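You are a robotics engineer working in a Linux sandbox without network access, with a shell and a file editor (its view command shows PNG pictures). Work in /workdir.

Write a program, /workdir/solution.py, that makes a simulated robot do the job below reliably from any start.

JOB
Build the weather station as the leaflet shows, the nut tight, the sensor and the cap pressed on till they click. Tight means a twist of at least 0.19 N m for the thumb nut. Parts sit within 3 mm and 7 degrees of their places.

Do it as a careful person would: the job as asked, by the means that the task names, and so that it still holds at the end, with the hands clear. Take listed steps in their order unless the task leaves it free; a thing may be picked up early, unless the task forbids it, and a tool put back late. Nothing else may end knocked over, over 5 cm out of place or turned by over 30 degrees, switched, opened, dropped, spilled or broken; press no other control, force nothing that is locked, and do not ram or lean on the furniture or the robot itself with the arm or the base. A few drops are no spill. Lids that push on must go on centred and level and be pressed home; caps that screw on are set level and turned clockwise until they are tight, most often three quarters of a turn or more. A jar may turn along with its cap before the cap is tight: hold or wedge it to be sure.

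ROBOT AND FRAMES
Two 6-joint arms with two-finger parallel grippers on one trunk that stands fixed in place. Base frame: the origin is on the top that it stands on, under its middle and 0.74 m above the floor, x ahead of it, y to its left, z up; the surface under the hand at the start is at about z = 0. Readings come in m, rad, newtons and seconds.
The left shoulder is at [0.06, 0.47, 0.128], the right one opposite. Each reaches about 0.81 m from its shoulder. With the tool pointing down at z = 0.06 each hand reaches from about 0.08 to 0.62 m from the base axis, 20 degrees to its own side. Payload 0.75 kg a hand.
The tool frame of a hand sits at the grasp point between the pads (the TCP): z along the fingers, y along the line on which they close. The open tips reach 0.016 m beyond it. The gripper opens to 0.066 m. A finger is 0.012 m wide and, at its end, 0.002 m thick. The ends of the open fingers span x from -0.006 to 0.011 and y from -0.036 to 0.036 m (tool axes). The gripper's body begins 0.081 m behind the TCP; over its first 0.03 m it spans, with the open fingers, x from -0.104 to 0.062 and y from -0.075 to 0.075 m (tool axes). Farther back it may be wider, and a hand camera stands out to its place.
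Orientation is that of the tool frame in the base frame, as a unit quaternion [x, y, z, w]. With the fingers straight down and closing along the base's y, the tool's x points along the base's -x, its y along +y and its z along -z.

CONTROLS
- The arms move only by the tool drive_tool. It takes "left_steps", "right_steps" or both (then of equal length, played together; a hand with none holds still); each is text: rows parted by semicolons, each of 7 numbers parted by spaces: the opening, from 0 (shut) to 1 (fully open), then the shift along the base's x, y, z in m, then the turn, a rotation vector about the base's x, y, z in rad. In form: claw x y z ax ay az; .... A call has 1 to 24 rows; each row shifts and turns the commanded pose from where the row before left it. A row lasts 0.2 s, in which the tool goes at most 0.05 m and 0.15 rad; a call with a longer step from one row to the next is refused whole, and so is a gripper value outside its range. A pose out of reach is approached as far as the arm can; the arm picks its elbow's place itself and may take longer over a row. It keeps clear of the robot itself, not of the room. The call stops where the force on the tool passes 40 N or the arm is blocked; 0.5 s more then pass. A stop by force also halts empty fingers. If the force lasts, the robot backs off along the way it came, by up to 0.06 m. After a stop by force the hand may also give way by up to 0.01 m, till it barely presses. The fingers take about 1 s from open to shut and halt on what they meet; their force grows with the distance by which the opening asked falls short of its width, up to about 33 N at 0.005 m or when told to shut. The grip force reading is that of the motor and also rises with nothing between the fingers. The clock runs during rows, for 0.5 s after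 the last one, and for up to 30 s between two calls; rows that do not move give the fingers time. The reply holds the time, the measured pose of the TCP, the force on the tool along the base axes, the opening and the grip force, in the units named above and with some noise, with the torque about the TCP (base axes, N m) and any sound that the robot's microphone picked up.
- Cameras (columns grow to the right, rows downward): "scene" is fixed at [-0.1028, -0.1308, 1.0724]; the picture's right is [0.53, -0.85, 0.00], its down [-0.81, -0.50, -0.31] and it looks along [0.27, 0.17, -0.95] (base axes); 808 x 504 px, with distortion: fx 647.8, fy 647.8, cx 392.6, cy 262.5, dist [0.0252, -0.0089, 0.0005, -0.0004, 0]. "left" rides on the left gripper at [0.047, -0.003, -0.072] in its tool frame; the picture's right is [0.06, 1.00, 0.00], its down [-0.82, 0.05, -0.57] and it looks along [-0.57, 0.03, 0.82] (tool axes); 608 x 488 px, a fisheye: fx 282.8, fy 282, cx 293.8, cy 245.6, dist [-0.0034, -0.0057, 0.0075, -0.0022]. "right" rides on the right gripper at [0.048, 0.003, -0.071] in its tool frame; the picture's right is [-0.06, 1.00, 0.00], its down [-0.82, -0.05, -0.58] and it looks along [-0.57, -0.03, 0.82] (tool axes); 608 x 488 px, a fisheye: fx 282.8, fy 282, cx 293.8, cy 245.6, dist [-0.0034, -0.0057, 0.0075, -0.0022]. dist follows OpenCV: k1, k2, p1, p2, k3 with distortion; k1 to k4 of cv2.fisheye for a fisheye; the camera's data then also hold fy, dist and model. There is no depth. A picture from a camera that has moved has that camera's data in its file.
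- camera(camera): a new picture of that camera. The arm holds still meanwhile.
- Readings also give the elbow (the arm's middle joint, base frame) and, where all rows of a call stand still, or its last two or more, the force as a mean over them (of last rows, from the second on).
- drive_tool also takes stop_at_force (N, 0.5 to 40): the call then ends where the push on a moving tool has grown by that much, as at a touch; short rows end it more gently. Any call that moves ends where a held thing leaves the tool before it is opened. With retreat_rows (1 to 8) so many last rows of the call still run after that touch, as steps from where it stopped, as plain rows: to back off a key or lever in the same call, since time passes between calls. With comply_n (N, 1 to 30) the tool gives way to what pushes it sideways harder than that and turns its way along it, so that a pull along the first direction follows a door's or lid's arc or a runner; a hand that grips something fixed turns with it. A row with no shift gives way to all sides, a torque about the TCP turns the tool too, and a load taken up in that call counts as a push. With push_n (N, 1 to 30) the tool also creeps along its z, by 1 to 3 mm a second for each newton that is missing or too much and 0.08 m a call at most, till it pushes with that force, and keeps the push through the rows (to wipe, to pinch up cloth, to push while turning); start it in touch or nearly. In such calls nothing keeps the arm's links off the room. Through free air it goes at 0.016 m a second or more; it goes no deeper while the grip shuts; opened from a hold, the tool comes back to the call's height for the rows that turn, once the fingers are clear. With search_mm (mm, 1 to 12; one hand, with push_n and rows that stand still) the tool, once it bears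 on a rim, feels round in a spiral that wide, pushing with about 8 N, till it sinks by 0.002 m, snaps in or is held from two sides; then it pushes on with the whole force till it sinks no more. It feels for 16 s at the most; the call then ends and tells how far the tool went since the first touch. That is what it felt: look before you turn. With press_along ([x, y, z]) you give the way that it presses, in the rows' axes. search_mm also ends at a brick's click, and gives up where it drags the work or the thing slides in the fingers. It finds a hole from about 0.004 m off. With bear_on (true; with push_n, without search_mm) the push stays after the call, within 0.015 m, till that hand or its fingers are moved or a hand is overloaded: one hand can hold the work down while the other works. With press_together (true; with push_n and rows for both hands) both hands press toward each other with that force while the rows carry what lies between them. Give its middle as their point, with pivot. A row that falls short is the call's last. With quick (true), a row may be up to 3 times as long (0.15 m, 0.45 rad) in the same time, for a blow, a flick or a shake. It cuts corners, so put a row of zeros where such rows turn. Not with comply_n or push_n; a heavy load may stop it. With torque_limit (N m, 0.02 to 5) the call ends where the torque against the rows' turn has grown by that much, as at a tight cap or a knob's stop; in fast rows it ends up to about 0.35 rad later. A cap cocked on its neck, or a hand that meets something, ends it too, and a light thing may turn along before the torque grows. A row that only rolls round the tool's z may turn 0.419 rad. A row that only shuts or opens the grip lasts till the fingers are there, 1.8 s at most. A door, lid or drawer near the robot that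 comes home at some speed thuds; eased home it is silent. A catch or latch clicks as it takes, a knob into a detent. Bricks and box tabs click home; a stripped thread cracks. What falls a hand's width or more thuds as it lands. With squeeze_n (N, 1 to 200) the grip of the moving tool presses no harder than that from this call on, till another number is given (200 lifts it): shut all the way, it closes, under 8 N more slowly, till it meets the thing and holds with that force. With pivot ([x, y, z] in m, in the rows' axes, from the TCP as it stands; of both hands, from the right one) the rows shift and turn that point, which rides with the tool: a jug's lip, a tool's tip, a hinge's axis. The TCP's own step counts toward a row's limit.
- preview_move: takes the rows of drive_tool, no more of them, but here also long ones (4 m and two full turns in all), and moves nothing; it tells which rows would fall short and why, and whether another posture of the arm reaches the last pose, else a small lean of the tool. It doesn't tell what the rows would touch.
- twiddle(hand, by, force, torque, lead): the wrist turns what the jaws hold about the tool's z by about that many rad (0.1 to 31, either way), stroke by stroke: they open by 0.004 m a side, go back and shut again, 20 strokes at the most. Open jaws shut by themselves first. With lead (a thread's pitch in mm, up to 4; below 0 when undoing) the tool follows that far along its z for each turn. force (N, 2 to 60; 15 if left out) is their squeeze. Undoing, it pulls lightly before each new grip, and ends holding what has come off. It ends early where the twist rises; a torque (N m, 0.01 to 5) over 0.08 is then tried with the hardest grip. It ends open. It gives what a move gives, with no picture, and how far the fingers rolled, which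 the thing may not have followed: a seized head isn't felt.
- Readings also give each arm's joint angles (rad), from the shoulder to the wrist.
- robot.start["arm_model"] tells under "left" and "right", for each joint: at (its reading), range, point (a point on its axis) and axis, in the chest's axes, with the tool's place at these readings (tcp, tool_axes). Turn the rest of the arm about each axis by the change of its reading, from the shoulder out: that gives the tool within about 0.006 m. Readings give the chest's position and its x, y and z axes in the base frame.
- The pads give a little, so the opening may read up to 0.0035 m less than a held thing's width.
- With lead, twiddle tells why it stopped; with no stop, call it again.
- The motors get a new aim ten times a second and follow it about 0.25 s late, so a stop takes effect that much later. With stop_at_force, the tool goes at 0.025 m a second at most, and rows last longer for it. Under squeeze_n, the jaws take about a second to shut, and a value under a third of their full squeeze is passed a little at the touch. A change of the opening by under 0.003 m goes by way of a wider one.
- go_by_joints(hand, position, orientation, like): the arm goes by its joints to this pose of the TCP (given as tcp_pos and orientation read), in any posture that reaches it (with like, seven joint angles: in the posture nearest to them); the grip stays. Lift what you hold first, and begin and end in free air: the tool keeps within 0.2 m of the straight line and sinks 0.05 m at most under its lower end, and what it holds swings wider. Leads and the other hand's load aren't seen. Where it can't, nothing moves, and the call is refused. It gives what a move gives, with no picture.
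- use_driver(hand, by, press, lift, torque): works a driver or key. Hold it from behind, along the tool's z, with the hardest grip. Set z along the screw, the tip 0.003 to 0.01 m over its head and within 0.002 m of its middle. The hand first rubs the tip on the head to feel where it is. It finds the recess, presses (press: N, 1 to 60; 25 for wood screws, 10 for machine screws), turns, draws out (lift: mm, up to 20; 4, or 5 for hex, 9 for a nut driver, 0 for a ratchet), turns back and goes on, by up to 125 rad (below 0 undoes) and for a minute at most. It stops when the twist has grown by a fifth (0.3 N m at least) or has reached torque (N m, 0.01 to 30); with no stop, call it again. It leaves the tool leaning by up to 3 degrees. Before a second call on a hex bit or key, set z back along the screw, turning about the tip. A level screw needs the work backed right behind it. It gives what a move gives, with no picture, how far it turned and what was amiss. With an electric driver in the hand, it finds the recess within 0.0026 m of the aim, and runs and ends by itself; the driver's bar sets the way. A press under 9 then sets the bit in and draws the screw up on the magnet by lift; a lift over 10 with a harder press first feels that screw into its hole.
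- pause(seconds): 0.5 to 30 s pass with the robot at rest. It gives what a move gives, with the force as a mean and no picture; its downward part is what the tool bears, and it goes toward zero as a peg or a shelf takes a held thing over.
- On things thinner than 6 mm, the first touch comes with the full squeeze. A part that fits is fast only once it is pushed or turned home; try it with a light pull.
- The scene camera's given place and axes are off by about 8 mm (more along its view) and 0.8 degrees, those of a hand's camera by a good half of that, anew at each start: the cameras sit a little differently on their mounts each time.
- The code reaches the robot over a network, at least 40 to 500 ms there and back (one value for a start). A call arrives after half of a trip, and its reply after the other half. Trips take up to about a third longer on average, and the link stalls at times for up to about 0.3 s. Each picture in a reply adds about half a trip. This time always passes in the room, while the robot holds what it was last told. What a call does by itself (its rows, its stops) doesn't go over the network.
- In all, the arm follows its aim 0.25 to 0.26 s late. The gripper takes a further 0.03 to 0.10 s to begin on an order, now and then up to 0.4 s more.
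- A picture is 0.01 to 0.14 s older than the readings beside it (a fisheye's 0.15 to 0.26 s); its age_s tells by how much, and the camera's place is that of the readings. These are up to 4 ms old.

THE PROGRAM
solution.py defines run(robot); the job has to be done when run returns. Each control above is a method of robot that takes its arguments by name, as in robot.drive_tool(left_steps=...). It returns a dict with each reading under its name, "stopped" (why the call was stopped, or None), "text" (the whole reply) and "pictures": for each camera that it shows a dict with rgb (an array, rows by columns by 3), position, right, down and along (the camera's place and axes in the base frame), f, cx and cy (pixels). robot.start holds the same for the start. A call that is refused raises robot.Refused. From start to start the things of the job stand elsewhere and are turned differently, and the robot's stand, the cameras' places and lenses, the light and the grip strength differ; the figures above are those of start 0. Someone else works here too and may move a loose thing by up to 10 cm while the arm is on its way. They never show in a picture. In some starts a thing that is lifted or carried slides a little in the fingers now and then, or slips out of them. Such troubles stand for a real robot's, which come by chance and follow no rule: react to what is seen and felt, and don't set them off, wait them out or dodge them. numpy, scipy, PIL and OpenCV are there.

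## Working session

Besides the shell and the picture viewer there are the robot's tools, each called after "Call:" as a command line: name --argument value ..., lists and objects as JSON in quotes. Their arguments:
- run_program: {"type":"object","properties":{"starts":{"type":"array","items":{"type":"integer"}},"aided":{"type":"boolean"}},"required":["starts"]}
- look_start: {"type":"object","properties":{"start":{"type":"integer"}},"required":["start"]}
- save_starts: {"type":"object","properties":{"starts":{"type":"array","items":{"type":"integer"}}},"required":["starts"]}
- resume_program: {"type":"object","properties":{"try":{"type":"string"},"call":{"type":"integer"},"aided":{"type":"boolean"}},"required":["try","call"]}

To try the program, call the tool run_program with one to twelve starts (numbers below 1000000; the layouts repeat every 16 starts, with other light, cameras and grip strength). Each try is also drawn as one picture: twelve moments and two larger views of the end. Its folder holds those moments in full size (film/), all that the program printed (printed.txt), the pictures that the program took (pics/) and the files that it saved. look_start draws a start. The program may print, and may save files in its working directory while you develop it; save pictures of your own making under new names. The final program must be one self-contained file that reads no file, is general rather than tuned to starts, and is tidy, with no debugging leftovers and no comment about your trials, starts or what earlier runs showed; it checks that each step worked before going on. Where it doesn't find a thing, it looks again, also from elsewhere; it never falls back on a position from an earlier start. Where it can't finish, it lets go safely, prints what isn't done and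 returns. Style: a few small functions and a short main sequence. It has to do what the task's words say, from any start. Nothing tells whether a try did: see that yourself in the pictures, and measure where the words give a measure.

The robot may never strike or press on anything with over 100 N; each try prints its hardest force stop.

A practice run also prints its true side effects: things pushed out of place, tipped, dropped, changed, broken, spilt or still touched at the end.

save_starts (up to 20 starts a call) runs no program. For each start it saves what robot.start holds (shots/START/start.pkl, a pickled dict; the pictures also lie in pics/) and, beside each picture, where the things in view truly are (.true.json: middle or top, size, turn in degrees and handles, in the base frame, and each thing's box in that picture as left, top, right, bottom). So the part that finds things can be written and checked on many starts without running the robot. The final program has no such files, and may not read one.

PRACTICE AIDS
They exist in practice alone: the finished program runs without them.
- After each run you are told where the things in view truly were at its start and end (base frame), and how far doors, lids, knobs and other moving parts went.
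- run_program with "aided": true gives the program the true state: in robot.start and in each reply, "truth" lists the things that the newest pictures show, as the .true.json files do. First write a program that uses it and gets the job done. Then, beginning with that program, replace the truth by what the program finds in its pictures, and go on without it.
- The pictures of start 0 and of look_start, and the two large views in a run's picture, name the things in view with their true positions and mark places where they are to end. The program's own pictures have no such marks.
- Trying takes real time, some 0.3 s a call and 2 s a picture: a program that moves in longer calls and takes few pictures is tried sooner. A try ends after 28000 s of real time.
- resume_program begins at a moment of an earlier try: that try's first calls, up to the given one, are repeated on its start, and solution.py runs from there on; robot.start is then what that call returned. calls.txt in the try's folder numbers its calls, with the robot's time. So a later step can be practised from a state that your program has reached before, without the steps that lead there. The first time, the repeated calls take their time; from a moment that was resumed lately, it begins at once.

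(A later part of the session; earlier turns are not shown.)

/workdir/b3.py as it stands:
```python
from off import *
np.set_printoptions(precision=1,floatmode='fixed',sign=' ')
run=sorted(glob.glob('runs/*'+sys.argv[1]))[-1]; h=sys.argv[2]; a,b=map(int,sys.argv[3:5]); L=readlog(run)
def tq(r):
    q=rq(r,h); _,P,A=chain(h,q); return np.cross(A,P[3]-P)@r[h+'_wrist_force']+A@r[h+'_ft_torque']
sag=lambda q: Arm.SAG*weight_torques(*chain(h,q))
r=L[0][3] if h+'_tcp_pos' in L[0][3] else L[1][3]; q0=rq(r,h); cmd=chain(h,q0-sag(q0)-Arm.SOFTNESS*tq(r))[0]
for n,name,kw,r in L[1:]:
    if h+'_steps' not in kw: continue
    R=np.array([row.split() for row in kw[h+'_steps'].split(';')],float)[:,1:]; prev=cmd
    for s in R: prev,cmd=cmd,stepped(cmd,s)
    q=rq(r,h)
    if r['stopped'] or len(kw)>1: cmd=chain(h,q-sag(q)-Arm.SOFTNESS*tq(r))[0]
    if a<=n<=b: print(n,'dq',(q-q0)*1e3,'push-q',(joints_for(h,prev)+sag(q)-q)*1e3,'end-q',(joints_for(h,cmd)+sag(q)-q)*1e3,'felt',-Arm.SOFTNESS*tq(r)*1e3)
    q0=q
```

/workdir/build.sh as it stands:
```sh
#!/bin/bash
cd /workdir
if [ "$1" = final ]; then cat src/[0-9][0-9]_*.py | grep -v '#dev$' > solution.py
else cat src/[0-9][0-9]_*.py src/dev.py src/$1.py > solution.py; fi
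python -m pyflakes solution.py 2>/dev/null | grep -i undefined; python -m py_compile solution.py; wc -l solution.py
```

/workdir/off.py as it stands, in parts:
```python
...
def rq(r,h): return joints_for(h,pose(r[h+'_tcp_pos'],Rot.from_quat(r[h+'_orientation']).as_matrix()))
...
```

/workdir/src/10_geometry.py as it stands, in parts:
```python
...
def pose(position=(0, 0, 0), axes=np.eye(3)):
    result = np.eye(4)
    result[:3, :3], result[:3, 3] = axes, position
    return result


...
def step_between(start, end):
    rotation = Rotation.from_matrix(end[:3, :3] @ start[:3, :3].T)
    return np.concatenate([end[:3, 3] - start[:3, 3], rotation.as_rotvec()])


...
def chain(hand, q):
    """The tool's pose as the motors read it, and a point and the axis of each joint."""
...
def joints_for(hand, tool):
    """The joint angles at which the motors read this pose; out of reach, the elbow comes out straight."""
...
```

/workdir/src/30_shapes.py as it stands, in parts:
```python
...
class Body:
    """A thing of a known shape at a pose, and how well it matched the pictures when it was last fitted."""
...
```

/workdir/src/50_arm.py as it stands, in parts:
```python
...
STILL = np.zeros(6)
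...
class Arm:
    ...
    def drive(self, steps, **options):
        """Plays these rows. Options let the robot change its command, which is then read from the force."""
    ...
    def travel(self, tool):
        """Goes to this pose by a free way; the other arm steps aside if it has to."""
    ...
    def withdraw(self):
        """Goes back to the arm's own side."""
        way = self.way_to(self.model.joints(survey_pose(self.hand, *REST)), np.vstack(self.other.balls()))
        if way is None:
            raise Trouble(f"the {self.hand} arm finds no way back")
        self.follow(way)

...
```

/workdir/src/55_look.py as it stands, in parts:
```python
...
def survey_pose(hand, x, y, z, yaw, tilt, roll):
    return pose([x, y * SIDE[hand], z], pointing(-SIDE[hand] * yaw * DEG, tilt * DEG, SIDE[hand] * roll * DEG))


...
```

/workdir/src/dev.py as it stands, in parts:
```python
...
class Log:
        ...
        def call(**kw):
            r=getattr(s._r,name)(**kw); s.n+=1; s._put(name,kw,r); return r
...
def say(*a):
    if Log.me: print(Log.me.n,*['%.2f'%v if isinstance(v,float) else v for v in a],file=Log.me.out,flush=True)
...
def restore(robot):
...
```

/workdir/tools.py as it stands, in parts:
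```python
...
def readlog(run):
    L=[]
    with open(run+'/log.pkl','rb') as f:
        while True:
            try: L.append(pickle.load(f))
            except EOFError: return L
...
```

```bash
cd /workdir && python b3.py 012_start26 left 1 30 | cut -c1-190; python b3.py 012_start26 right 2 300 | head -24| cut -c1-190
```

```text
2 dq [-256.8 -175.9  353.0   14.0 -713.5  861.0] push-q [ -3.6 -12.8   5.4  -2.2  -2.3   3.2] end-q [-1.6 -2.0 -1.4 -4.5  0.7  5.2] felt [-0.1 -2.7  0.7  1.2  0.1  0.2]
3 dq [ -0.4   0.3 -11.8  -3.1   9.6  -1.8] push-q [-1.1 -4.8 -8.7 -4.3  5.2 10.2] end-q [-0.4 -1.0 -1.9 -2.0  2.2  8.2] felt [ 1.4 -7.4 -4.2 -1.8  2.3 -0.2]
4 dq [ 0.0 -0.0 -0.3 -0.0  0.3  0.0] push-q [-0.0  0.0  0.3 -5.3 -0.0 11.3] end-q [-0.0  0.0  0.3 -3.2 -0.2  9.3] felt [ 2.2 -2.5  3.4 -0.9 -2.8 -0.5]
5 dq [ 0.3  0.2 -0.4 -0.7  3.7 10.9] push-q [-0.3 -0.2  0.4 -6.1 -3.4  7.7] end-q [-0.3 -0.2  0.4 -4.0 -3.7  5.7] felt [ 3.2 -0.4 -3.0 -1.5  3.1 -0.4]
6 dq [-0.6  0.8 -1.7 -0.3 -1.7 -0.5] push-q [ 0.6 -0.7  1.7 -7.9 -5.8  5.2] end-q [ 0.6 -0.7  1.7 -5.7 -3.1  6.1] felt [-0.0  0.5  1.6 -1.8 -3.0 -1.0]
7 dq [ 0.9 -0.6  1.0 -2.6 -1.5  1.9] push-q [-0.9  0.5 -1.0 -4.1  1.9  0.8] end-q [-0.9  0.5 -1.0 -2.9  0.3  2.4] felt [-0.4  0.1  3.6 -0.9 -2.5 -0.5]
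8 dq [-1.2 -0.0  0.5  0.3  1.4 -4.2] push-q [ 1.2  0.0 -0.5 -6.3  0.4  5.7] end-q [ 1.2  0.0 -0.5 -5.1 -1.2  7.0] felt [-1.4 -0.8 -3.7 -2.4  2.3 -0.8]
9 dq [ 1.2 -0.8  0.9  2.4 -5.2  3.1] push-q [-1.2  0.7 -0.9 -3.0  2.3  1.5] end-q [-1.2  0.7 -0.9 -4.7  3.3  2.0] felt [ 0.9 -2.6  3.1  0.6 -1.9 -0.1]
10 dq [ 0.4  0.2  1.4 -5.0  0.6  2.4] push-q [-0.4 -0.2 -1.3 -5.6  6.4  0.5] end-q [-0.4 -0.2 -1.4 -3.4  3.7  1.0] felt [ 0.1 -8.9  1.8 -1.8  1.2 -0.5]
12 dq [-2.8  1.4 -0.6  7.4  4.2 -8.6] push-q [ -3.0  15.1 -12.7  -3.6   1.6   0.4] end-q [-1.1  4.3 -5.9 -5.9 -0.4  2.4] felt [ 0.2  3.2 -7.3  1.2  3.7  0.8]
13 dq [ -0.7  -0.8   2.4   0.0 -12.0  -1.4] push-q [  0.7   0.7  -2.4 -11.4  -0.7   8.6] end-q [ 0.7  0.7 -2.4 -9.1  2.3  6.8] felt [ 0.7 -4.2  2.6 -2.6  2.6 -0.6]
14 dq [ 1.2  1.0 -2.2 -5.3  0.8  0.5] push-q [-1.1 -1.0  2.2 -6.9 -4.8  8.5] end-q [-1.1 -1.0  2.2 -4.8 -1.9  6.8] felt [ 0.6 -5.1  4.6 -1.7 -2.9 -0.7]
16 dq [ 21.6  -7.1  31.0  -9.8 -14.2  26.3] push-q [  2.5 -10.6   1.1 -10.2  -0.8  12.4] end-q [ 0.5  0.1 -5.7 -7.9  2.2 10.3] felt [-3.8 -5.3  0.7  1.8 -1.4  0.3]
17 dq [ 0.9  0.2 -4.6 -2.7  3.4  2.1] push-q [-0.9 -0.2 -7.6 -4.4  0.6  8.9] end-q [-0.9 -0.2 -0.9 -3.8 -1.5  7.0] felt [-0.7  2.0 -1.7 -0.3 -2.7 -0.4]
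18 dq [ 0.1  0.4 -0.8 -0.1  0.4  0.2] push-q [-0.1 -0.4  0.4 -6.1 -6.5 12.0] end-q [-0.1 -0.4  0.4 -5.4 -3.8 10.0] felt [-1.2 -0.2 -0.8 -0.1 -2.1 -0.0]
19 dq [-0.2 -0.8  1.2  0.9 -3.9  5.1] push-q [ 0.2  0.8 -1.6 -8.0 -2.5  9.0] end-q [ 0.2  0.8 -1.6 -7.0 -0.3  7.0] felt [-0.8  0.3  1.1  0.0 -3.3  0.6]
21 dq [-41.7   6.3 -17.6  25.8  18.2 -56.4] push-q [-2.1  8.9 -8.8 -2.9 -0.7  6.6] end-q [-0.1 -1.6 -2.0 -5.2 -3.7  8.6] felt [-0.8  2.9 -8.7  1.7  2.9  0.4]
22 dq [ 0.4 -1.2 -6.9 -1.3  5.0  2.2] push-q [-0.4  1.2 -4.8 -4.0 -1.5  8.0] end-q [-0.4  1.2  1.9 -4.3 -4.0  6.7] felt [-0.7  1.6  2.3  1.3 -3.0  0.9]
24 dq [-14.2  -4.9  40.8  12.7 -35.8 -18.7] push-q [  0.2 -15.6   5.1  -5.8  -0.7   7.6] end-q [ 2.2 -4.8 -1.7 -8.1  2.3  9.5] felt [-0.2 -3.7 -0.1 -1.7  0.2 -0.6]
25 dq [ 0.4 -1.4 -9.3  2.1 14.6 -0.1] push-q [-0.4  1.4 -8.1 -1.6  4.6  1.8] end-q [-0.4  1.4 -1.3 -3.8  1.6  3.7] felt [-2.9 -4.5 -0.2  2.0 -3.2  0.8]
27 dq [ 18.9  13.7 -27.6 -19.2  14.3  27.3] push-q [ 3.6  6.1 -3.4 -4.8 -3.1  6.7] end-q [ 1.6 -4.7  3.4 -2.5 -6.1  4.7] felt [ 1.8 -7.2  3.0 -2.3 -2.3 -0.7]
28 dq [-0.7 -0.8  0.8  3.1  3.8 -1.9] push-q [  0.7   0.8 -12.9   1.1   6.3   0.6] end-q [ 0.7  0.8 -6.2 -1.2  3.3  2.6] felt [-1.2 -2.7 -4.4 -1.0  2.5  0.2]
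29 dq [-0.4 -0.3 -5.5  7.8  3.5 -1.7] push-q [ 0.4  0.4 -9.7 -3.1  1.1 -0.8] end-q [ 0.4  0.3 -3.0 -5.4 -0.7  1.1] felt [-0.4 -5.0 -3.8 -2.9 -1.5 -1.1]
70 dq [  984.9   425.3    81.5 -2019.3  -813.7   398.5] push-q [ -1.3  -2.3   1.8  10.6 -14.6 -15.1] end-q [ -1.3  -2.3   1.8  10.6 -14.6 -15.1] felt [ 0.5  8.7  7.8 -3.8 -2.3 -2.0]
71 dq [-2.3  1.1  3.6 -8.6  7.2  6.9] push-q [  1.0  -3.5  -1.8  19.2 -21.8 -22.0] end-q [ -1.0 -13.8  -8.6  21.5 -18.8 -24.1] felt [-2.4 -3.4 -2.7 -2.1  2.4 -0.8]
72 dq [  9.9 -12.0  -6.7  29.5   1.0 -30.2] push-q [  0.6 -21.6 -11.9  13.3 -20.2 -17.0] end-q [ -1.4 -11.3  -5.1  11.0 -17.2 -15.0] felt [ 2.1  0.0 -1.6 -2.4  3.0 -0.7]
73 dq [ 0.9  0.7 -3.8 -3.6  4.5  5.4] push-q [ -0.9 -21.3  -9.3  20.1 -21.3 -24.7] end-q [ -0.9 -10.9  -2.5  17.8 -18.3 -22.6] felt [ 0.1 -2.7  2.9 -1.8  1.0 -1.4]
74 dq [  1.4  -5.8  -0.2   6.7  -5.4 -12.9] push-q [ -1.4 -21.5  -1.4  18.0 -23.2 -21.3] end-q [ -1.4 -11.2  -1.3  15.6 -20.2 -19.1] felt [ 2.4 -3.1  3.6  2.1  2.7  0.8]
76 dq [-34.8 -16.3   5.6 -10.8 -47.5  -6.5] push-q [ -6.9 -26.3   3.8  14.3 -24.1 -18.1] end-q [ -4.9 -16.1  -2.6  16.4 -21.1 -16.2] felt [ -1.3 -10.2   3.1  -2.2  -1.6  -0.8]
77 dq [  3.7   0.3   1.0 -11.3  21.5  14.4] push-q [ -3.8 -10.3  -5.9  18.5 -19.8 -19.3] end-q [ -3.8 -10.3  -3.4  21.0 -22.8 -21.5] felt [-0.0 -0.4 -0.4  0.7  2.3  0.4]
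78 dq [ -5.1  -4.4   0.7   5.5 -26.7  -3.1] push-q [ -5.5 -22.2  -9.7  26.9 -21.0 -29.9] end-q [ -3.4 -12.1  -5.1  24.5 -18.1 -27.8] felt [ 2.1 -7.1 -1.3  0.0 -1.0 -0.2]
79 dq [  2.6   0.3 -11.6  21.9   8.5 -25.2] push-q [ -4.4 -11.1  -4.8  18.1 -14.8 -16.9] end-q [ -4.4 -11.2   1.9  15.9 -17.8 -15.0] felt [-2.0  1.8  4.8 -3.3 -2.5 -1.6]
80 dq [ 0.6  4.1  7.1 -5.3  9.0 12.3] push-q [ -2.4  -4.7   3.2  18.7 -15.6 -18.8] end-q [ -2.4 -12.9  -3.4  20.7 -18.6 -20.9] felt [-0.7 -0.6  2.6 -2.3 -2.1 -1.4]
81 dq [-0.5  0.5 -1.6 -6.7  4.1  9.0] push-q [ -1.3 -12.4  -7.0  19.0 -14.2 -22.5] end-q [ -1.3 -12.5  -1.9  21.4 -17.1 -24.5] felt [ 0.7  1.7  1.8 -2.7  3.0 -1.0]
82 dq [ 1.0  0.8 -0.8  1.2  2.2 -2.1] push-q [ -2.8 -19.0  -1.0  23.3 -20.7 -28.5] end-q [ -2.7 -13.8  -1.0  21.3 -20.3 -26.4] felt [-0.7 -2.4  4.1 -3.0  0.2 -1.0]
83 dq [  0.7  -0.7  -1.8  15.6  -4.3 -15.6] push-q [ -2.5 -22.4  -7.5  19.6 -21.1 -24.6] end-q [ -2.4 -14.3  -2.2  17.1 -18.2 -22.5] felt [-0.1 -6.8 -0.3  2.0 -1.3  1.1]
84 dq [ -7.6 -10.2  12.7 -28.2 -22.7  21.8] push-q [ -3.9 -20.8  -1.9  24.0 -16.3 -28.9] end-q [ -1.9 -10.6  -8.5  26.1 -13.2 -30.7] felt [-0.1 -5.7  4.1 -3.3  2.5 -1.7]
86 dq [  9.6  42.2 -31.7   8.9  22.7  -5.6] push-q [ -1.1  -1.8 -11.4  11.7 -15.5 -11.2] end-q [ -3.1 -12.3  -4.8  13.4 -18.5 -13.5] felt [-2.4 -3.9 -3.5  2.6  1.1  1.2]
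87 dq [-0.7 -0.2  1.0 -1.3 -0.2  1.4] push-q [ -1.1 -12.0  -6.9  17.8 -18.7 -17.4] end-q [ -1.1 -12.0  -6.9  20.0 -16.5 -19.4] felt [ 1.4 -3.3 -2.4 -0.0 -0.3 -0.0]
88 dq [ 0.2 -0.6  0.1  3.3 -1.6  2.4] push-q [ -1.9 -11.6  -6.0   9.3 -19.2 -10.6] end-q [ -1.9 -11.6  -6.0  11.6 -16.7 -12.6] felt [ 2.0 -6.8 -4.9  2.8 -1.0  1.0]
89 dq [ 1.8 -0.4 -1.9 -4.6 -1.8  8.1] push-q [ -3.6 -11.7 -12.9  17.3 -21.4 -22.8] end-q [ -3.6 -11.8  -6.8  17.8 -18.5 -22.8] felt [-2.5 -5.8 -0.1 -3.0 -0.6 -1.1]
90 dq [ -0.5   0.7  -5.2  18.4  -2.4 -21.4] push-q [ -1.3 -12.6 -13.6  21.5 -20.8 -25.3] end-q [ -1.2 -12.7  -6.8  19.1 -18.1 -23.2] felt [-0.9 -6.0 -3.9 -2.3 -0.6 -1.0]
92 dq [ 27.9  -2.8 -21.2  32.8  18.1 -33.5] push-q [ -3.2 -24.9  -9.1  10.6 -20.2 -20.1] end-q [ -5.2 -14.7  -2.1   8.3 -23.2 -18.2] felt [-0.5 -9.9 -0.7  2.4 -0.4  0.7]
93 dq [  1.7   1.4  -1.4  13.1   7.6 -17.1] push-q [ -3.3 -13.1  -5.6   9.6 -19.6 -12.9] end-q [ -3.3 -13.1  -5.6   7.6 -22.1 -11.0] felt [ 1.7 -3.1 -8.1  2.6  2.1  1.1]
94 dq [ -0.4  -0.5   0.1 -10.8  -1.8  14.7] push-q [ -1.2 -11.2  -7.0  10.6 -19.7 -16.0] end-q [ -1.2 -11.2  -7.0  13.0 -18.9 -18.1] felt [-1.1 -2.7 -6.3 -2.8 -2.9 -0.9]
96 dq [-34.5  12.2  18.3 -67.3 -28.7  59.7] push-q [ -5.7  -3.0  -0.6  13.8 -22.1 -15.2] end-q [ -3.7 -13.3  -7.6  16.1 -19.0 -17.2] felt [  0.2 -11.0  -3.9   2.6  -0.9   1.4]
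97 dq [ 2.3  1.6 -5.5  9.4 12.9 -3.4] push-q [ -4.1 -13.5 -10.7  16.1 -25.0 -21.5] end-q [ -4.1 -13.6  -4.4  13.9 -28.0 -19.6] felt [ 2.7 -5.9 -0.6  1.6  1.4  0.8]Exception ignored on flushing sys.stdout:
BrokenPipeError: [Errno 32] Broken pipe
```

```bash
cd /workdir && cat > src/e9.py <<'EOF'
def run(robot):
    arms,step=restore(robot); L,R=arms; arms[0].things.append(Body('unseen',pose())); R.withdraw()
    A=L; A.travel(survey_pose('left',.2,.2,.21,65,40,0)); a0=A.aim; q0=A.q
    def show(tag):
        say(tag,'cmd',step_between(a0,A.aim)[:3]*1e3,'cmdq',(joints_for('left',A.aim)-joints_for('left',a0))*1e3,'q',(A.q-q0)*1e3,'err',(joints_for('left',A.felt_aim)-joints_for('left',A.aim))*1e3)
    np.set_printoptions(precision=1,floatmode='fixed',sign=' ')
    for k in range(6): A.call('pause',seconds=1); show('pause')
    for k in range(8): A.drive([STILL]*2); show('still')
    for k in range(20): A.drive([np.r_[0,0,.0004,0,0,0]]); show('up   ')
    for k in range(10): A.drive([np.r_[0,0,.002*(-1)**k,0,0,0],STILL]); show('updn ')
    for k in range(6): A.drive([np.r_[0,0,.002,0,0,0],-np.r_[0,0,.002,0,0,0]]); show('bump ')
EOF
./build.sh e9
```

```text
1352 solution.py
```

Call:
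run_program --starts '[26]'

```text
start 26: the program ran to its end; ended at 63 s after 52 calls; force stops 0; side effects: none; picture: runs/014_start26/film.png
truly, at the start (base frame, m): mast foot middle [0.223, 0.023, 0.086], turned 63.0 degrees; louvre dish middle [0.231, 0.142, 0.008], turned -4.0 degrees; louvre dish middle [0.34, 0.161, 0.008], turned -133.0 degrees; louvre dish middle [0.204, 0.33, 0.008], turned -90.0 degrees; louvre dish middle [0.366, 0.365, 0.008], turned 9.0 degrees; roof dish middle [0.279, 0.341, 0.008], turned 80.0 degrees; ball bearing middle [0.257, -0.15, 0.021], turned -90.0 degrees; rotor hub middle [0.411, -0.213, 0.011], turned -150.0 degrees; wind cup middle [0.336, -0.385, 0.008], turned -166.0 degrees; wind cup middle [0.442, -0.029, 0.008], turned 100.0 degrees; wind cup middle [0.226, -0.326, 0.009], turned -50.0 degrees; humidity sensor middle [0.369, -0.004, 0.01], turned -72.0 degrees; thumb nut middle [0.174, -0.192, 0.007], turned 126.0 degrees; mast cap middle [0.107, -0.145, 0.012], turned 180.0 degrees; parts board middle [0.295, -0.195, 0.014], turned -90.0 degrees; leaflet middle [0.588, -0.081, 0.133], turned -89.0 degrees
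truly, at the end (base frame, m): mast foot middle [0.223, 0.023, 0.086], turned 63.0 degrees; louvre dish middle [0.231, 0.142, 0.008], turned -4.0 degrees; louvre dish middle [0.34, 0.161, 0.008], turned -133.0 degrees; louvre dish middle [0.204, 0.33, 0.008], turned -90.0 degrees; louvre dish middle [0.366, 0.365, 0.008], turned 9.0 degrees; roof dish middle [0.279, 0.341, 0.008], turned 80.0 degrees; ball bearing middle [0.257, -0.15, 0.021], turned -90.0 degrees; rotor hub middle [0.411, -0.213, 0.011], turned -150.0 degrees; wind cup middle [0.336, -0.385, 0.008], turned -166.0 degrees; wind cup middle [0.442, -0.029, 0.008], turned 100.0 degrees; wind cup middle [0.226, -0.326, 0.009], turned -50.0 degrees; humidity sensor middle [0.369, -0.004, 0.01], turned -72.0 degrees; thumb nut middle [0.174, -0.192, 0.007], turned 126.0 degrees; mast cap middle [0.107, -0.145, 0.012], turned 180.0 degrees; parts board middle [0.295, -0.195, 0.014], turned -90.0 degrees
```

```bash
cd /workdir && cat $(ls -d runs/*start26 | tail -1)/dev.txt | sed 's/  */ /g' | cut -c1-200
```

```text
3 pause cmd [ 0.0 0.0 0.0] cmdq [ 0.0 0.0 0.0 0.0 0.0 0.0] q [-0.2 -0.5 0.3 0.2 0.2 -0.3] err [ 1.7 -0.1 3.8 2.0 -0.4 -8.4]
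4 pause cmd [ 0.0 0.0 0.0] cmdq [ 0.0 0.0 0.0 0.0 0.0 0.0] q [-0.2 -0.5 0.6 0.2 -0.2 -0.3] err [ 1.4 -1.0 3.7 2.3 -0.4 -8.4]
5 pause cmd [ 0.0 0.0 0.0] cmdq [ 0.0 0.0 0.0 0.0 0.0 0.0] q [-0.7 -0.6 0.7 0.7 -0.1 -1.0] err [ 1.0 -2.1 1.2 3.3 -0.3 -9.0]
6 pause cmd [ 0.0 0.0 0.0] cmdq [ 0.0 0.0 0.0 0.0 0.0 0.0] q [-1.5 -1.8 2.4 2.6 -2.4 -2.7] err [ 0.5 -2.1 5.6 4.7 -2.8 -11.2]
7 pause cmd [ 0.0 0.0 0.0] cmdq [ 0.0 0.0 0.0 0.0 0.0 0.0] q [-1.3 -1.7 2.2 1.7 -1.9 -0.3] err [ 1.2 -0.3 3.3 3.5 -1.8 -8.7]
8 pause cmd [ 0.0 0.0 0.0] cmdq [ 0.0 0.0 0.0 0.0 0.0 0.0] q [-1.3 -1.7 2.2 1.7 -1.9 -0.3] err [-1.3 -1.5 3.4 3.8 -2.3 -8.5]
9 still cmd [ 0.0 0.0 0.0] cmdq [ 0.0 0.0 0.0 0.0 0.0 0.0] q [-1.3 -1.7 2.2 1.7 -1.9 -0.3] err [ 1.0 -2.5 2.1 3.9 -1.5 -8.5]
10 still cmd [ 0.0 0.0 0.0] cmdq [ 0.0 0.0 0.0 0.0 0.0 0.0] q [-1.8 -1.9 2.4 2.2 -1.8 -1.1] err [ 0.5 -0.4 3.1 4.3 -1.7 -9.5]
11 still cmd [ 0.0 0.0 0.0] cmdq [ 0.0 0.0 0.0 0.0 0.0 0.0] q [-1.8 -1.9 2.4 2.2 -1.8 -1.1] err [ 0.3 -2.8 3.2 4.7 -1.8 -8.9]
12 still cmd [ 0.0 0.0 0.0] cmdq [ 0.0 0.0 0.0 0.0 0.0 0.0] q [-1.8 -1.9 2.4 2.2 -1.8 -1.1] err [ 1.4 1.4 3.8 4.8 -1.3 -9.0]
13 still cmd [ 0.0 0.0 0.0] cmdq [ 0.0 0.0 0.0 0.0 0.0 0.0] q [-1.8 -1.9 2.4 2.2 -1.8 -1.1] err [ 0.2 -0.8 4.3 4.9 -1.4 -9.0]
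14 still cmd [ 0.0 0.0 0.0] cmdq [ 0.0 0.0 0.0 0.0 0.0 0.0] q [-1.8 -2.0 2.1 2.2 -1.4 -1.1] err [ 0.5 0.4 2.0 4.9 -1.0 -9.2]
15 still cmd [ 0.0 0.0 0.0] cmdq [ 0.0 0.0 0.0 0.0 0.0 0.0] q [-2.3 -2.2 2.2 2.7 -1.4 -1.9] err [-0.0 0.4 3.7 6.2 -0.9 -9.2]
16 still cmd [ 0.0 0.0 0.0] cmdq [ 0.0 0.0 0.0 0.0 0.0 0.0] q [-2.3 -2.2 2.2 2.7 -1.4 -1.9] err [ -2.0 -1.6 0.9 4.7 -0.9 -10.2]
17 up cmd [ 0.0 0.0 0.4] cmdq [ 0.0 -0.2 -1.2 0.1 1.4 -0.2] q [-2.3 -2.2 2.2 2.7 -1.4 -1.9] err [-0.6 0.2 4.6 5.5 -2.0 -9.6]
18 up cmd [ 0.0 0.0 0.8] cmdq [ 0.0 -0.4 -2.4 0.2 2.9 -0.3] q [-3.5 -2.9 3.6 3.8 -2.2 -3.6] err [ -3.0 -5.6 3.7 8.0 -0.5 -10.7]
19 up cmd [ 0.0 0.0 1.2] cmdq [ 0.0 -0.6 -3.7 0.3 4.3 -0.5] q [-3.8 -2.6 3.1 4.1 -2.0 -4.0] err [ -3.2 -2.9 5.7 7.6 -2.2 -11.0]
20 up cmd [ 0.0 0.0 1.6] cmdq [ 0.0 -0.8 -4.9 0.5 5.7 -0.6] q [-4.0 -3.2 3.1 4.4 -1.4 -4.4] err [ -3.6 -4.0 7.5 8.8 -3.0 -10.6]
21 up cmd [ 0.0 0.0 2.0] cmdq [ 0.0 -1.0 -6.1 0.6 7.1 -0.8] q [-1.7 -2.5 2.3 -2.7 2.5 6.1] err [ 1.1 1.7 0.4 -1.6 -0.3 -1.5]
22 up cmd [ 0.0 0.0 2.4] cmdq [ 0.0 -1.2 -7.3 0.7 8.6 -0.9] q [-1.8 -2.7 1.9 -1.7 2.7 3.7] err [ 1.3 0.8 3.2 -0.8 -1.7 -3.6]
23 up cmd [ 0.0 0.0 2.8] cmdq [ 0.0 -1.4 -8.6 0.8 10.0 -1.1] q [-2.6 -2.1 1.0 0.2 6.4 2.4] err [-0.7 -0.6 2.2 1.8 0.9 -4.5]
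24 up cmd [ 0.0 0.0 3.2] cmdq [ 0.0 -1.6 -9.8 0.9 11.4 -1.2] q [-2.6 -2.3 0.1 0.3 7.5 2.3] err [-0.7 2.0 2.4 2.9 -2.2 -4.0]
25 up cmd [ 0.0 0.0 3.6] cmdq [ 0.0 -1.8 -11.0 1.0 12.8 -1.4] q [-2.4 -1.9 -0.8 0.1 8.0 2.6] err [ 0.2 3.7 2.1 1.6 -1.6 -4.3]
26 up cmd [ 0.0 0.0 4.0] cmdq [ 0.0 -2.0 -12.3 1.1 14.3 -1.5] q [-3.4 -2.4 -1.5 1.1 9.2 1.0] err [-1.3 2.4 1.7 2.2 -1.7 -5.8]
27 up cmd [ 0.0 0.0 4.4] cmdq [ 0.0 -2.2 -13.5 1.2 15.7 -1.7] q [-2.3 -2.5 -4.1 2.5 11.6 -3.5] err [-2.9 2.3 -0.4 6.4 0.0 -8.6]
28 up cmd [ 0.0 0.0 4.8] cmdq [ 0.0 -2.4 -14.7 1.4 17.1 -1.8] q [-2.1 -2.4 -6.5 2.5 13.9 -3.4] err [-1.4 2.4 -2.0 4.2 1.2 -9.3]
29 up cmd [ 0.0 0.0 5.2] cmdq [ 0.0 -2.6 -16.0 1.5 18.5 -2.0] q [-2.4 -2.2 -7.6 2.8 14.8 -3.9] err [ -0.6 3.0 -0.4 4.2 0.6 -10.0]
30 up cmd [ 0.0 0.0 5.6] cmdq [ 0.0 -2.8 -17.2 1.6 19.9 -2.1] q [-3.8 -2.5 -7.5 4.8 12.7 -5.1] err [ -2.2 2.5 1.0 6.5 -3.1 -10.5]
31 up cmd [ 0.0 0.0 6.0] cmdq [ 0.0 -3.0 -18.4 1.7 21.3 -2.3] q [ -2.2 -2.5 -11.9 0.8 19.7 1.7] err [ 1.0 3.6 -2.2 0.4 2.5 -4.4]
32 up cmd [ 0.0 0.0 6.4] cmdq [ 0.0 -3.1 -19.7 1.8 22.7 -2.4] q [ -2.7 -2.7 -11.8 1.3 19.7 0.9] err [-0.2 -0.6 0.3 2.2 2.0 -4.4]
33 up cmd [ 0.0 0.0 6.8] cmdq [ 0.0 -3.3 -20.9 1.9 24.2 -2.5] q [ -2.6 -2.8 -12.7 3.5 20.4 -4.9] err [-2.8 2.8 -2.6 6.7 -1.7 -9.2]
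34 up cmd [ 0.0 0.0 7.2] cmdq [ 0.0 -3.5 -22.1 2.0 25.6 -2.7] q [ -3.3 -3.7 -14.9 4.9 21.3 -5.2] err [-1.7 3.3 -1.2 7.1 0.4 -9.7]
35 up cmd [ 0.0 0.0 7.6] cmdq [ 0.0 -3.7 -23.4 2.1 27.0 -2.8] q [ -3.1 -3.3 -16.2 4.8 22.2 -5.0] err [-1.4 2.5 -2.3 6.8 -0.7 -9.4]
36 up cmd [ 0.0 0.0 8.0] cmdq [ 0.0 -3.8 -24.6 2.2 28.4 -3.0] q [ -2.5 -3.1 -17.3 1.5 25.6 0.7] err [ 1.5 0.6 -0.9 0.9 1.3 -5.1]
37 updn cmd [ 0.0 0.0 10.0] cmdq [ 0.0 -4.6 -30.9 2.7 35.4 -3.7] q [ -4.7 -3.7 -21.7 5.1 33.0 -3.7] err [-1.0 -0.4 0.4 5.0 1.9 -8.3]
38 updn cmd [ 0.0 0.0 8.0] cmdq [ 0.0 -3.8 -24.6 2.2 28.4 -3.0] q [ -2.1 -3.0 -23.4 1.5 31.6 0.7] err [ 0.2 3.5 -1.3 1.8 2.0 -4.2]
39 updn cmd [ 0.0 0.0 10.0] cmdq [ 0.0 -4.6 -30.9 2.7 35.4 -3.7] q [ -2.6 -3.2 -23.6 2.0 32.0 -0.0] err [ 0.0 -0.1 -0.6 1.5 0.8 -4.5]
40 updn cmd [ 0.0 0.0 8.0] cmdq [ 0.0 -3.8 -24.6 2.2 28.4 -3.0] q [ -1.1 -4.4 -22.5 -1.2 29.2 4.2] err [ 0.7 2.2 1.3 -0.9 -0.5 -1.1]
41 updn cmd [ 0.0 0.0 10.0] cmdq [ 0.0 -4.6 -30.9 2.7 35.4 -3.7] q [ -3.5 -4.2 -23.3 6.3 30.6 -7.8] err [ -2.2 0.7 -1.5 8.9 -0.3 -11.0]
42 updn cmd [ 0.0 0.0 8.0] cmdq [ 0.0 -3.8 -24.6 2.2 28.4 -3.0] q [ -3.1 -3.7 -24.0 5.4 30.4 -5.8] err [ -1.9 -0.6 -1.2 5.7 0.5 -11.0]
43 updn cmd [ 0.0 0.0 10.0] cmdq [ 0.0 -4.6 -30.9 2.7 35.4 -3.7] q [ -3.6 -3.9 -24.2 5.9 30.8 -6.6] err [ -2.7 -4.6 2.5 6.5 -0.5 -10.2]
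44 updn cmd [ 0.0 0.0 8.0] cmdq [ 0.0 -3.8 -24.6 2.2 28.4 -3.0] q [ -3.1 -3.8 -24.9 5.5 31.4 -5.9] err [ -2.3 1.0 -3.2 7.4 2.2 -10.3]
45 updn cmd [ 0.0 0.0 10.0] cmdq [ 0.0 -4.6 -30.9 2.7 35.4 -3.7] q [ -2.0 -4.6 -23.8 2.4 29.1 -1.4] err [-1.5 -0.4 -0.6 3.3 -2.8 -5.1]
46 updn cmd [ 0.0 0.0 8.0] cmdq [ 0.0 -3.8 -24.6 2.2 28.4 -3.0] q [ -3.2 -4.5 -25.5 4.3 30.1 -5.4] err [ -2.5 3.2 1.3 5.2 0.3 -10.6]
47 bump cmd [ 0.0 0.0 8.0] cmdq [ 0.0 -3.8 -24.6 2.2 28.4 -3.0] q [ -5.2 -5.3 -24.2 6.0 27.7 -5.2] err [ -1.7 -0.5 2.1 4.7 0.6 -11.1]
48 bump cmd [ 0.0 0.0 8.0] cmdq [ 0.0 -3.8 -24.6 2.2 28.4 -3.0] q [ -1.7 -5.4 -24.0 -0.9 28.7 1.6] err [-0.3 -0.1 1.0 -1.4 -1.1 -3.8]
49 bump cmd [ 0.0 0.0 8.0] cmdq [ 0.0 -3.8 -24.6 2.2 28.4 -3.0] q [ -4.1 -5.2 -24.9 3.8 30.1 -3.1] err [-2.0 2.6 1.6 3.3 0.4 -8.3]
50 bump cmd [ 0.0 0.0 8.0] cmdq [ 0.0 -3.8 -24.6 2.2 28.4 -3.0] q [ -2.2 -5.7 -24.2 -0.4 29.1 0.8] err [ 0.2 -2.7 3.4 0.1 1.4 -4.3]
51 bump cmd [ 0.0 0.0 8.0] cmdq [ 0.0 -3.8 -24.6 2.2 28.4 -3.0] q [ -1.9 -6.0 -24.0 -0.6 29.3 1.2] err [ 1.1 -0.8 3.6 -1.5 1.5 -4.5]
52 bump cmd [ 0.0 0.0 8.0] cmdq [ 0.0 -3.8 -24.6 2.2 28.4 -3.0] q [ -4.5 -4.8 -25.8 5.4 28.9 -4.2] err [ -1.1 3.3 0.3 4.6 -0.9 -10.0]
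```

```bash
cd /workdir && cat > b4.py <<'EOF'
from off import *
np.set_printoptions(precision=1,floatmode='fixed',sign=' ')
run=sorted(glob.glob('runs/*'+sys.argv[1]))[-1]; h=sys.argv[2]; a,b=map(int,sys.argv[3:5]); L=readlog(run); T0=None; acc=np.zeros(6)
for n,name,kw,r in L:
    if h+'_steps' not in kw: continue
    R=np.array([row.split() for row in kw[h+'_steps'].split(';')],float)[:,1:]*1e3; T=chain(h,rq(r,h))[0]
    if n<a: T0=T; j0=np.array(r[h+'_joint angles'])
    elif n<=b: acc+=R.sum(0); print(n,len(R),r['time_s'],'peak',(acc-R[-1])[:3],'end',acc,'got',step_between(T0,T)*1e3,'F',r[h+'_wrist_force'],((r[h+'_joint angles']-j0)*1e3).round().astype(int))
EOF
python b4.py 013_start26 right 81 92 | sed 's/  */ /g';  python b4.py 013_start19 left 80 90 | sed 's/  */ /g'; python b4.py 013_start17 right 84 95 | sed 's/  */ /g'
```

```text
81 4 186.3 peak [ 0.3 0.7 4.4] end [-0.4 0.0 2.8 -9.8 1.3 8.6] got [ 1.1 -0.1 4.0 -12.9 -0.5 12.1] F [0.3, 0.4, 0.0] [ 0 0 0 -20 -16 17 22]
82 4 187.8 peak [-2.1 -1.1 0.2] end [ -1.2 -0.3 1.6 -11.6 4.4 10.0] got [ 0.5 -0.4 3.9 -9.4 1.2 12.5] F [-5.9, -5.8, 0.5] [ 0 0 0 -18 -12 17 17]
85 4 190.6 peak [-1.2 -0.8 5.7] end [ -1.1 -0.7 0.1 -11.0 0.6 -20.7] got [ 0.5 -0.2 0.0 -11.9 0.5 -17.7] F [-1.0, 0.9, -0.3] [ 0 -8 0 12 0 -16 15]
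86 4 192.1 peak [-0.3 0.3 3.4] end [ -1.0 -0.3 1.8 -12.7 2.6 -15.3] got [ 0.5 -0.5 0.1 -15.4 1.7 -20.1] F [4.8, 4.7, -2.8] [ 0 -10 0 12 -2 -16 19]
87 4 193.7 peak [-0.2 0.7 5.6] end [ -0.9 -0.0 3.9 -8.8 1.6 -11.4] got [ -0.3 -0.9 2.1 -11.4 4.0 -10.3] F [-1.8, -2.0, -2.6] [ 0 -10 0 8 -2 -6 17]
88 4 195.2 peak [-0.0 0.6 3.3] end [ -0.5 0.3 3.6 -8.4 -0.1 -14.3] got [ 0.6 0.2 3.6 -10.6 0.9 -10.9] F [-3.5, -4.4, -1.0] [ 0 -10 0 1 -4 -4 22]
89 4 196.8 peak [-0.5 -0.2 1.7] end [ 0.1 0.9 3.8 -8.3 -4.0 -15.6] got [ 1.2 0.1 2.0 -13.6 1.1 -16.8] F [-1.3, -0.8, -3.2] [ 0 -10 0 5 -4 -13 24]
90 4 198.3 peak [-0.3 0.2 4.0] end [ 0.1 0.5 3.8 -8.0 -1.7 -13.9] got [ 0.8 0.3 4.5 -9.8 2.5 -6.4] F [-7.2, -6.1, 1.2] [ 0 -10 0 0 -4 -2 20]
91 4 199.9 peak [ 0.3 0.5 1.3] end [ 1.0 1.4 3.1 -7.1 -6.3 -17.6] got [ 2.0 1.1 4.0 -7.0 -5.0 -13.7] F [-3.3, -4.7, -0.2] [ 0 -10 0 -2 -4 -9 19]
92 4 201.4 peak [-0.7 -0.3 0.9] end [ 0.3 0.7 2.5 -8.5 -4.3 -19.7] got [ 1.2 0.1 0.7 -13.4 -0.9 -19.6] F [-2.0, -2.9, -2.9] [ 0 -10 0 10 -4 -18 20]
80 4 183.9 peak [ 3.4 -2.0 -1.6] end [ 2.5 -1.8 3.4 -10.0 3.8 -7.0] got [ 2.8 -1.9 3.4 -10.2 3.7 -10.7] F [-3.5, 6.0, -1.2] [ -2 11 0 -29 0 21 2]
83 4 186.8 peak [ 1.8 -0.8 -0.2] end [ 2.1 -1.9 1.8 1.0 0.9 -4.1] got [ 3.0 -2.4 3.6 -0.2 4.3 -4.6] F [-4.4, 8.1, 0.5] [ -2 11 0 -31 0 19 12]
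84 4 188.3 peak [ 1.8 -0.5 -0.8] end [ 2.2 -1.5 1.0 0.5 1.0 -2.9] got [ 2.7 -2.8 3.3 -4.7 2.4 -4.5] F [-1.7, 2.7, -1.0] [ -2 11 0 -31 0 17 10]
85 4 189.9 peak [ 1.6 0.0 -1.5] end [ 2.0 -1.1 0.5 2.9 -1.5 -2.5] got [ 2.5 -2.2 2.1 -2.9 2.4 -5.4] F [4.2, -6.2, -1.5] [ -2 11 0 -26 0 14 7]
86 4 191.4 peak [ 2.2 -0.8 -0.1] end [ 2.1 -1.0 0.2 5.7 -1.9 -2.3] got [ 2.4 -2.1 2.1 -2.9 2.4 -5.4] F [-1.6, 4.5, -0.9] [ -2 11 0 -26 0 14 7]
87 4 193.0 peak [ 2.3 -0.7 -0.4] end [ 2.1 -0.8 -0.0 7.8 -3.0 -1.2] got [ 2.8 -1.5 1.2 0.9 -2.9 -7.1] F [0.1, 0.3, -0.9] [ -2 11 0 -26 -9 14 9]
88 4 194.6 peak [ 1.8 -1.4 0.3] end [ 1.9 -1.0 0.1 8.4 -2.4 -0.1] got [ 2.9 -1.6 1.3 7.2 -2.6 -3.6] F [-4.0, 6.9, 0.0] [ -2 11 0 -26 -9 14 16]
89 4 196.1 peak [ 1.6 -1.3 0.9] end [ 1.8 -1.3 0.5 5.5 -1.5 -2.2] got [ 2.9 -1.7 1.5 6.4 -2.5 -0.9] F [-0.4, -0.3, -1.4] [ -2 11 0 -28 -9 14 16]
90 4 197.7 peak [ 1.3 -1.0 1.3] end [ 1.6 -1.0 0.9 2.8 -0.4 -2.8] got [ 2.3 -2.6 2.5 -2.0 2.5 -3.6] F [0.4, -2.2, -0.9] [ -2 11 0 -28 0 14 9]
84 4 174.4 peak [ 1.6 0.4 -3.4] end [ 1.0 0.3 -3.1 1.1 13.8 10.9] got [ 0.3 0.7 -1.7 4.6 12.7 4.1] F [0.7, 9.3, -0.3] [ -5 -2 0 2 14 -12 -11]
85 4 175.8 peak [ 1.6 0.3 -2.7] end [ 1.3 0.3 -3.0 -4.0 10.8 17.3] got [ 0.9 0.7 -1.5 -7.0 11.5 19.1] F [0.6, 1.7, 0.1] [ -5 -2 0 2 14 -14 -30]
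88 4 178.0 peak [ -1.0 -2.1 -12.9] end [ 0.1 0.8 -3.6 6.2 -31.2 -2.3] got [ 0.8 0.3 -2.6 5.5 -35.9 -1.1] F [-1.7, -8.5, -0.8] [ 9 7 0 12 -47 -5 45]
89 4 179.5 peak [-0.9 1.8 -1.9] end [ -1.0 0.6 -3.7 2.4 -19.8 -1.8] got [ -1.3 0.8 -2.6 2.6 -21.5 0.4] F [-0.9, 1.2, -1.0] [ 9 7 0 7 -30 -1 29]
90 4 180.9 peak [-0.4 0.2 -2.9] end [ -0.8 0.5 -3.2 2.3 -21.6 -1.8] got [ -1.3 0.7 -2.6 3.2 -21.4 -1.5] F [0.3, 2.7, -1.4] [ 9 7 0 7 -30 -1 33]
91 4 182.2 peak [-0.2 0.2 -2.7] end [ -0.6 0.5 -3.0 1.0 -23.0 -1.3] got [ -1.3 0.8 -2.5 3.2 -21.4 -1.5] F [0.0, 2.2, -0.6] [ 9 7 0 7 -30 -1 33]
92 4 183.6 peak [-0.0 0.0 -2.5] end [ -0.4 0.4 -2.7 -0.3 -24.4 -0.9] got [ -0.9 0.1 -2.3 -1.8 -23.5 0.9] F [-1.4, -7.6, -1.4] [ 9 7 0 7 -32 2 26]
93 4 185.0 peak [-0.3 0.9 -2.7] end [ -0.3 0.5 -2.7 1.4 -24.3 -0.9] got [ -1.2 0.2 -2.5 -1.9 -21.6 0.9] F [-0.8, 1.2, -1.4] [ 9 7 0 7 -28 0 26]
94 4 186.3 peak [ 0.1 1.1 -2.3] end [ -0.1 0.7 -2.5 3.0 -25.4 -1.4] got [ 0.2 1.0 -1.2 6.0 -29.5 -2.9] F [-0.7, 3.4, 0.9] [ 9 7 0 7 -37 0 36]
95 4 187.7 peak [-1.0 0.1 -3.3] end [ -0.8 0.4 -3.1 -0.9 -20.0 0.4] got [ -1.2 0.3 -3.5 4.4 -21.4 1.0] F [-0.4, -3.0, -1.9] [ 9 7 0 11 -30 -5 33]
```

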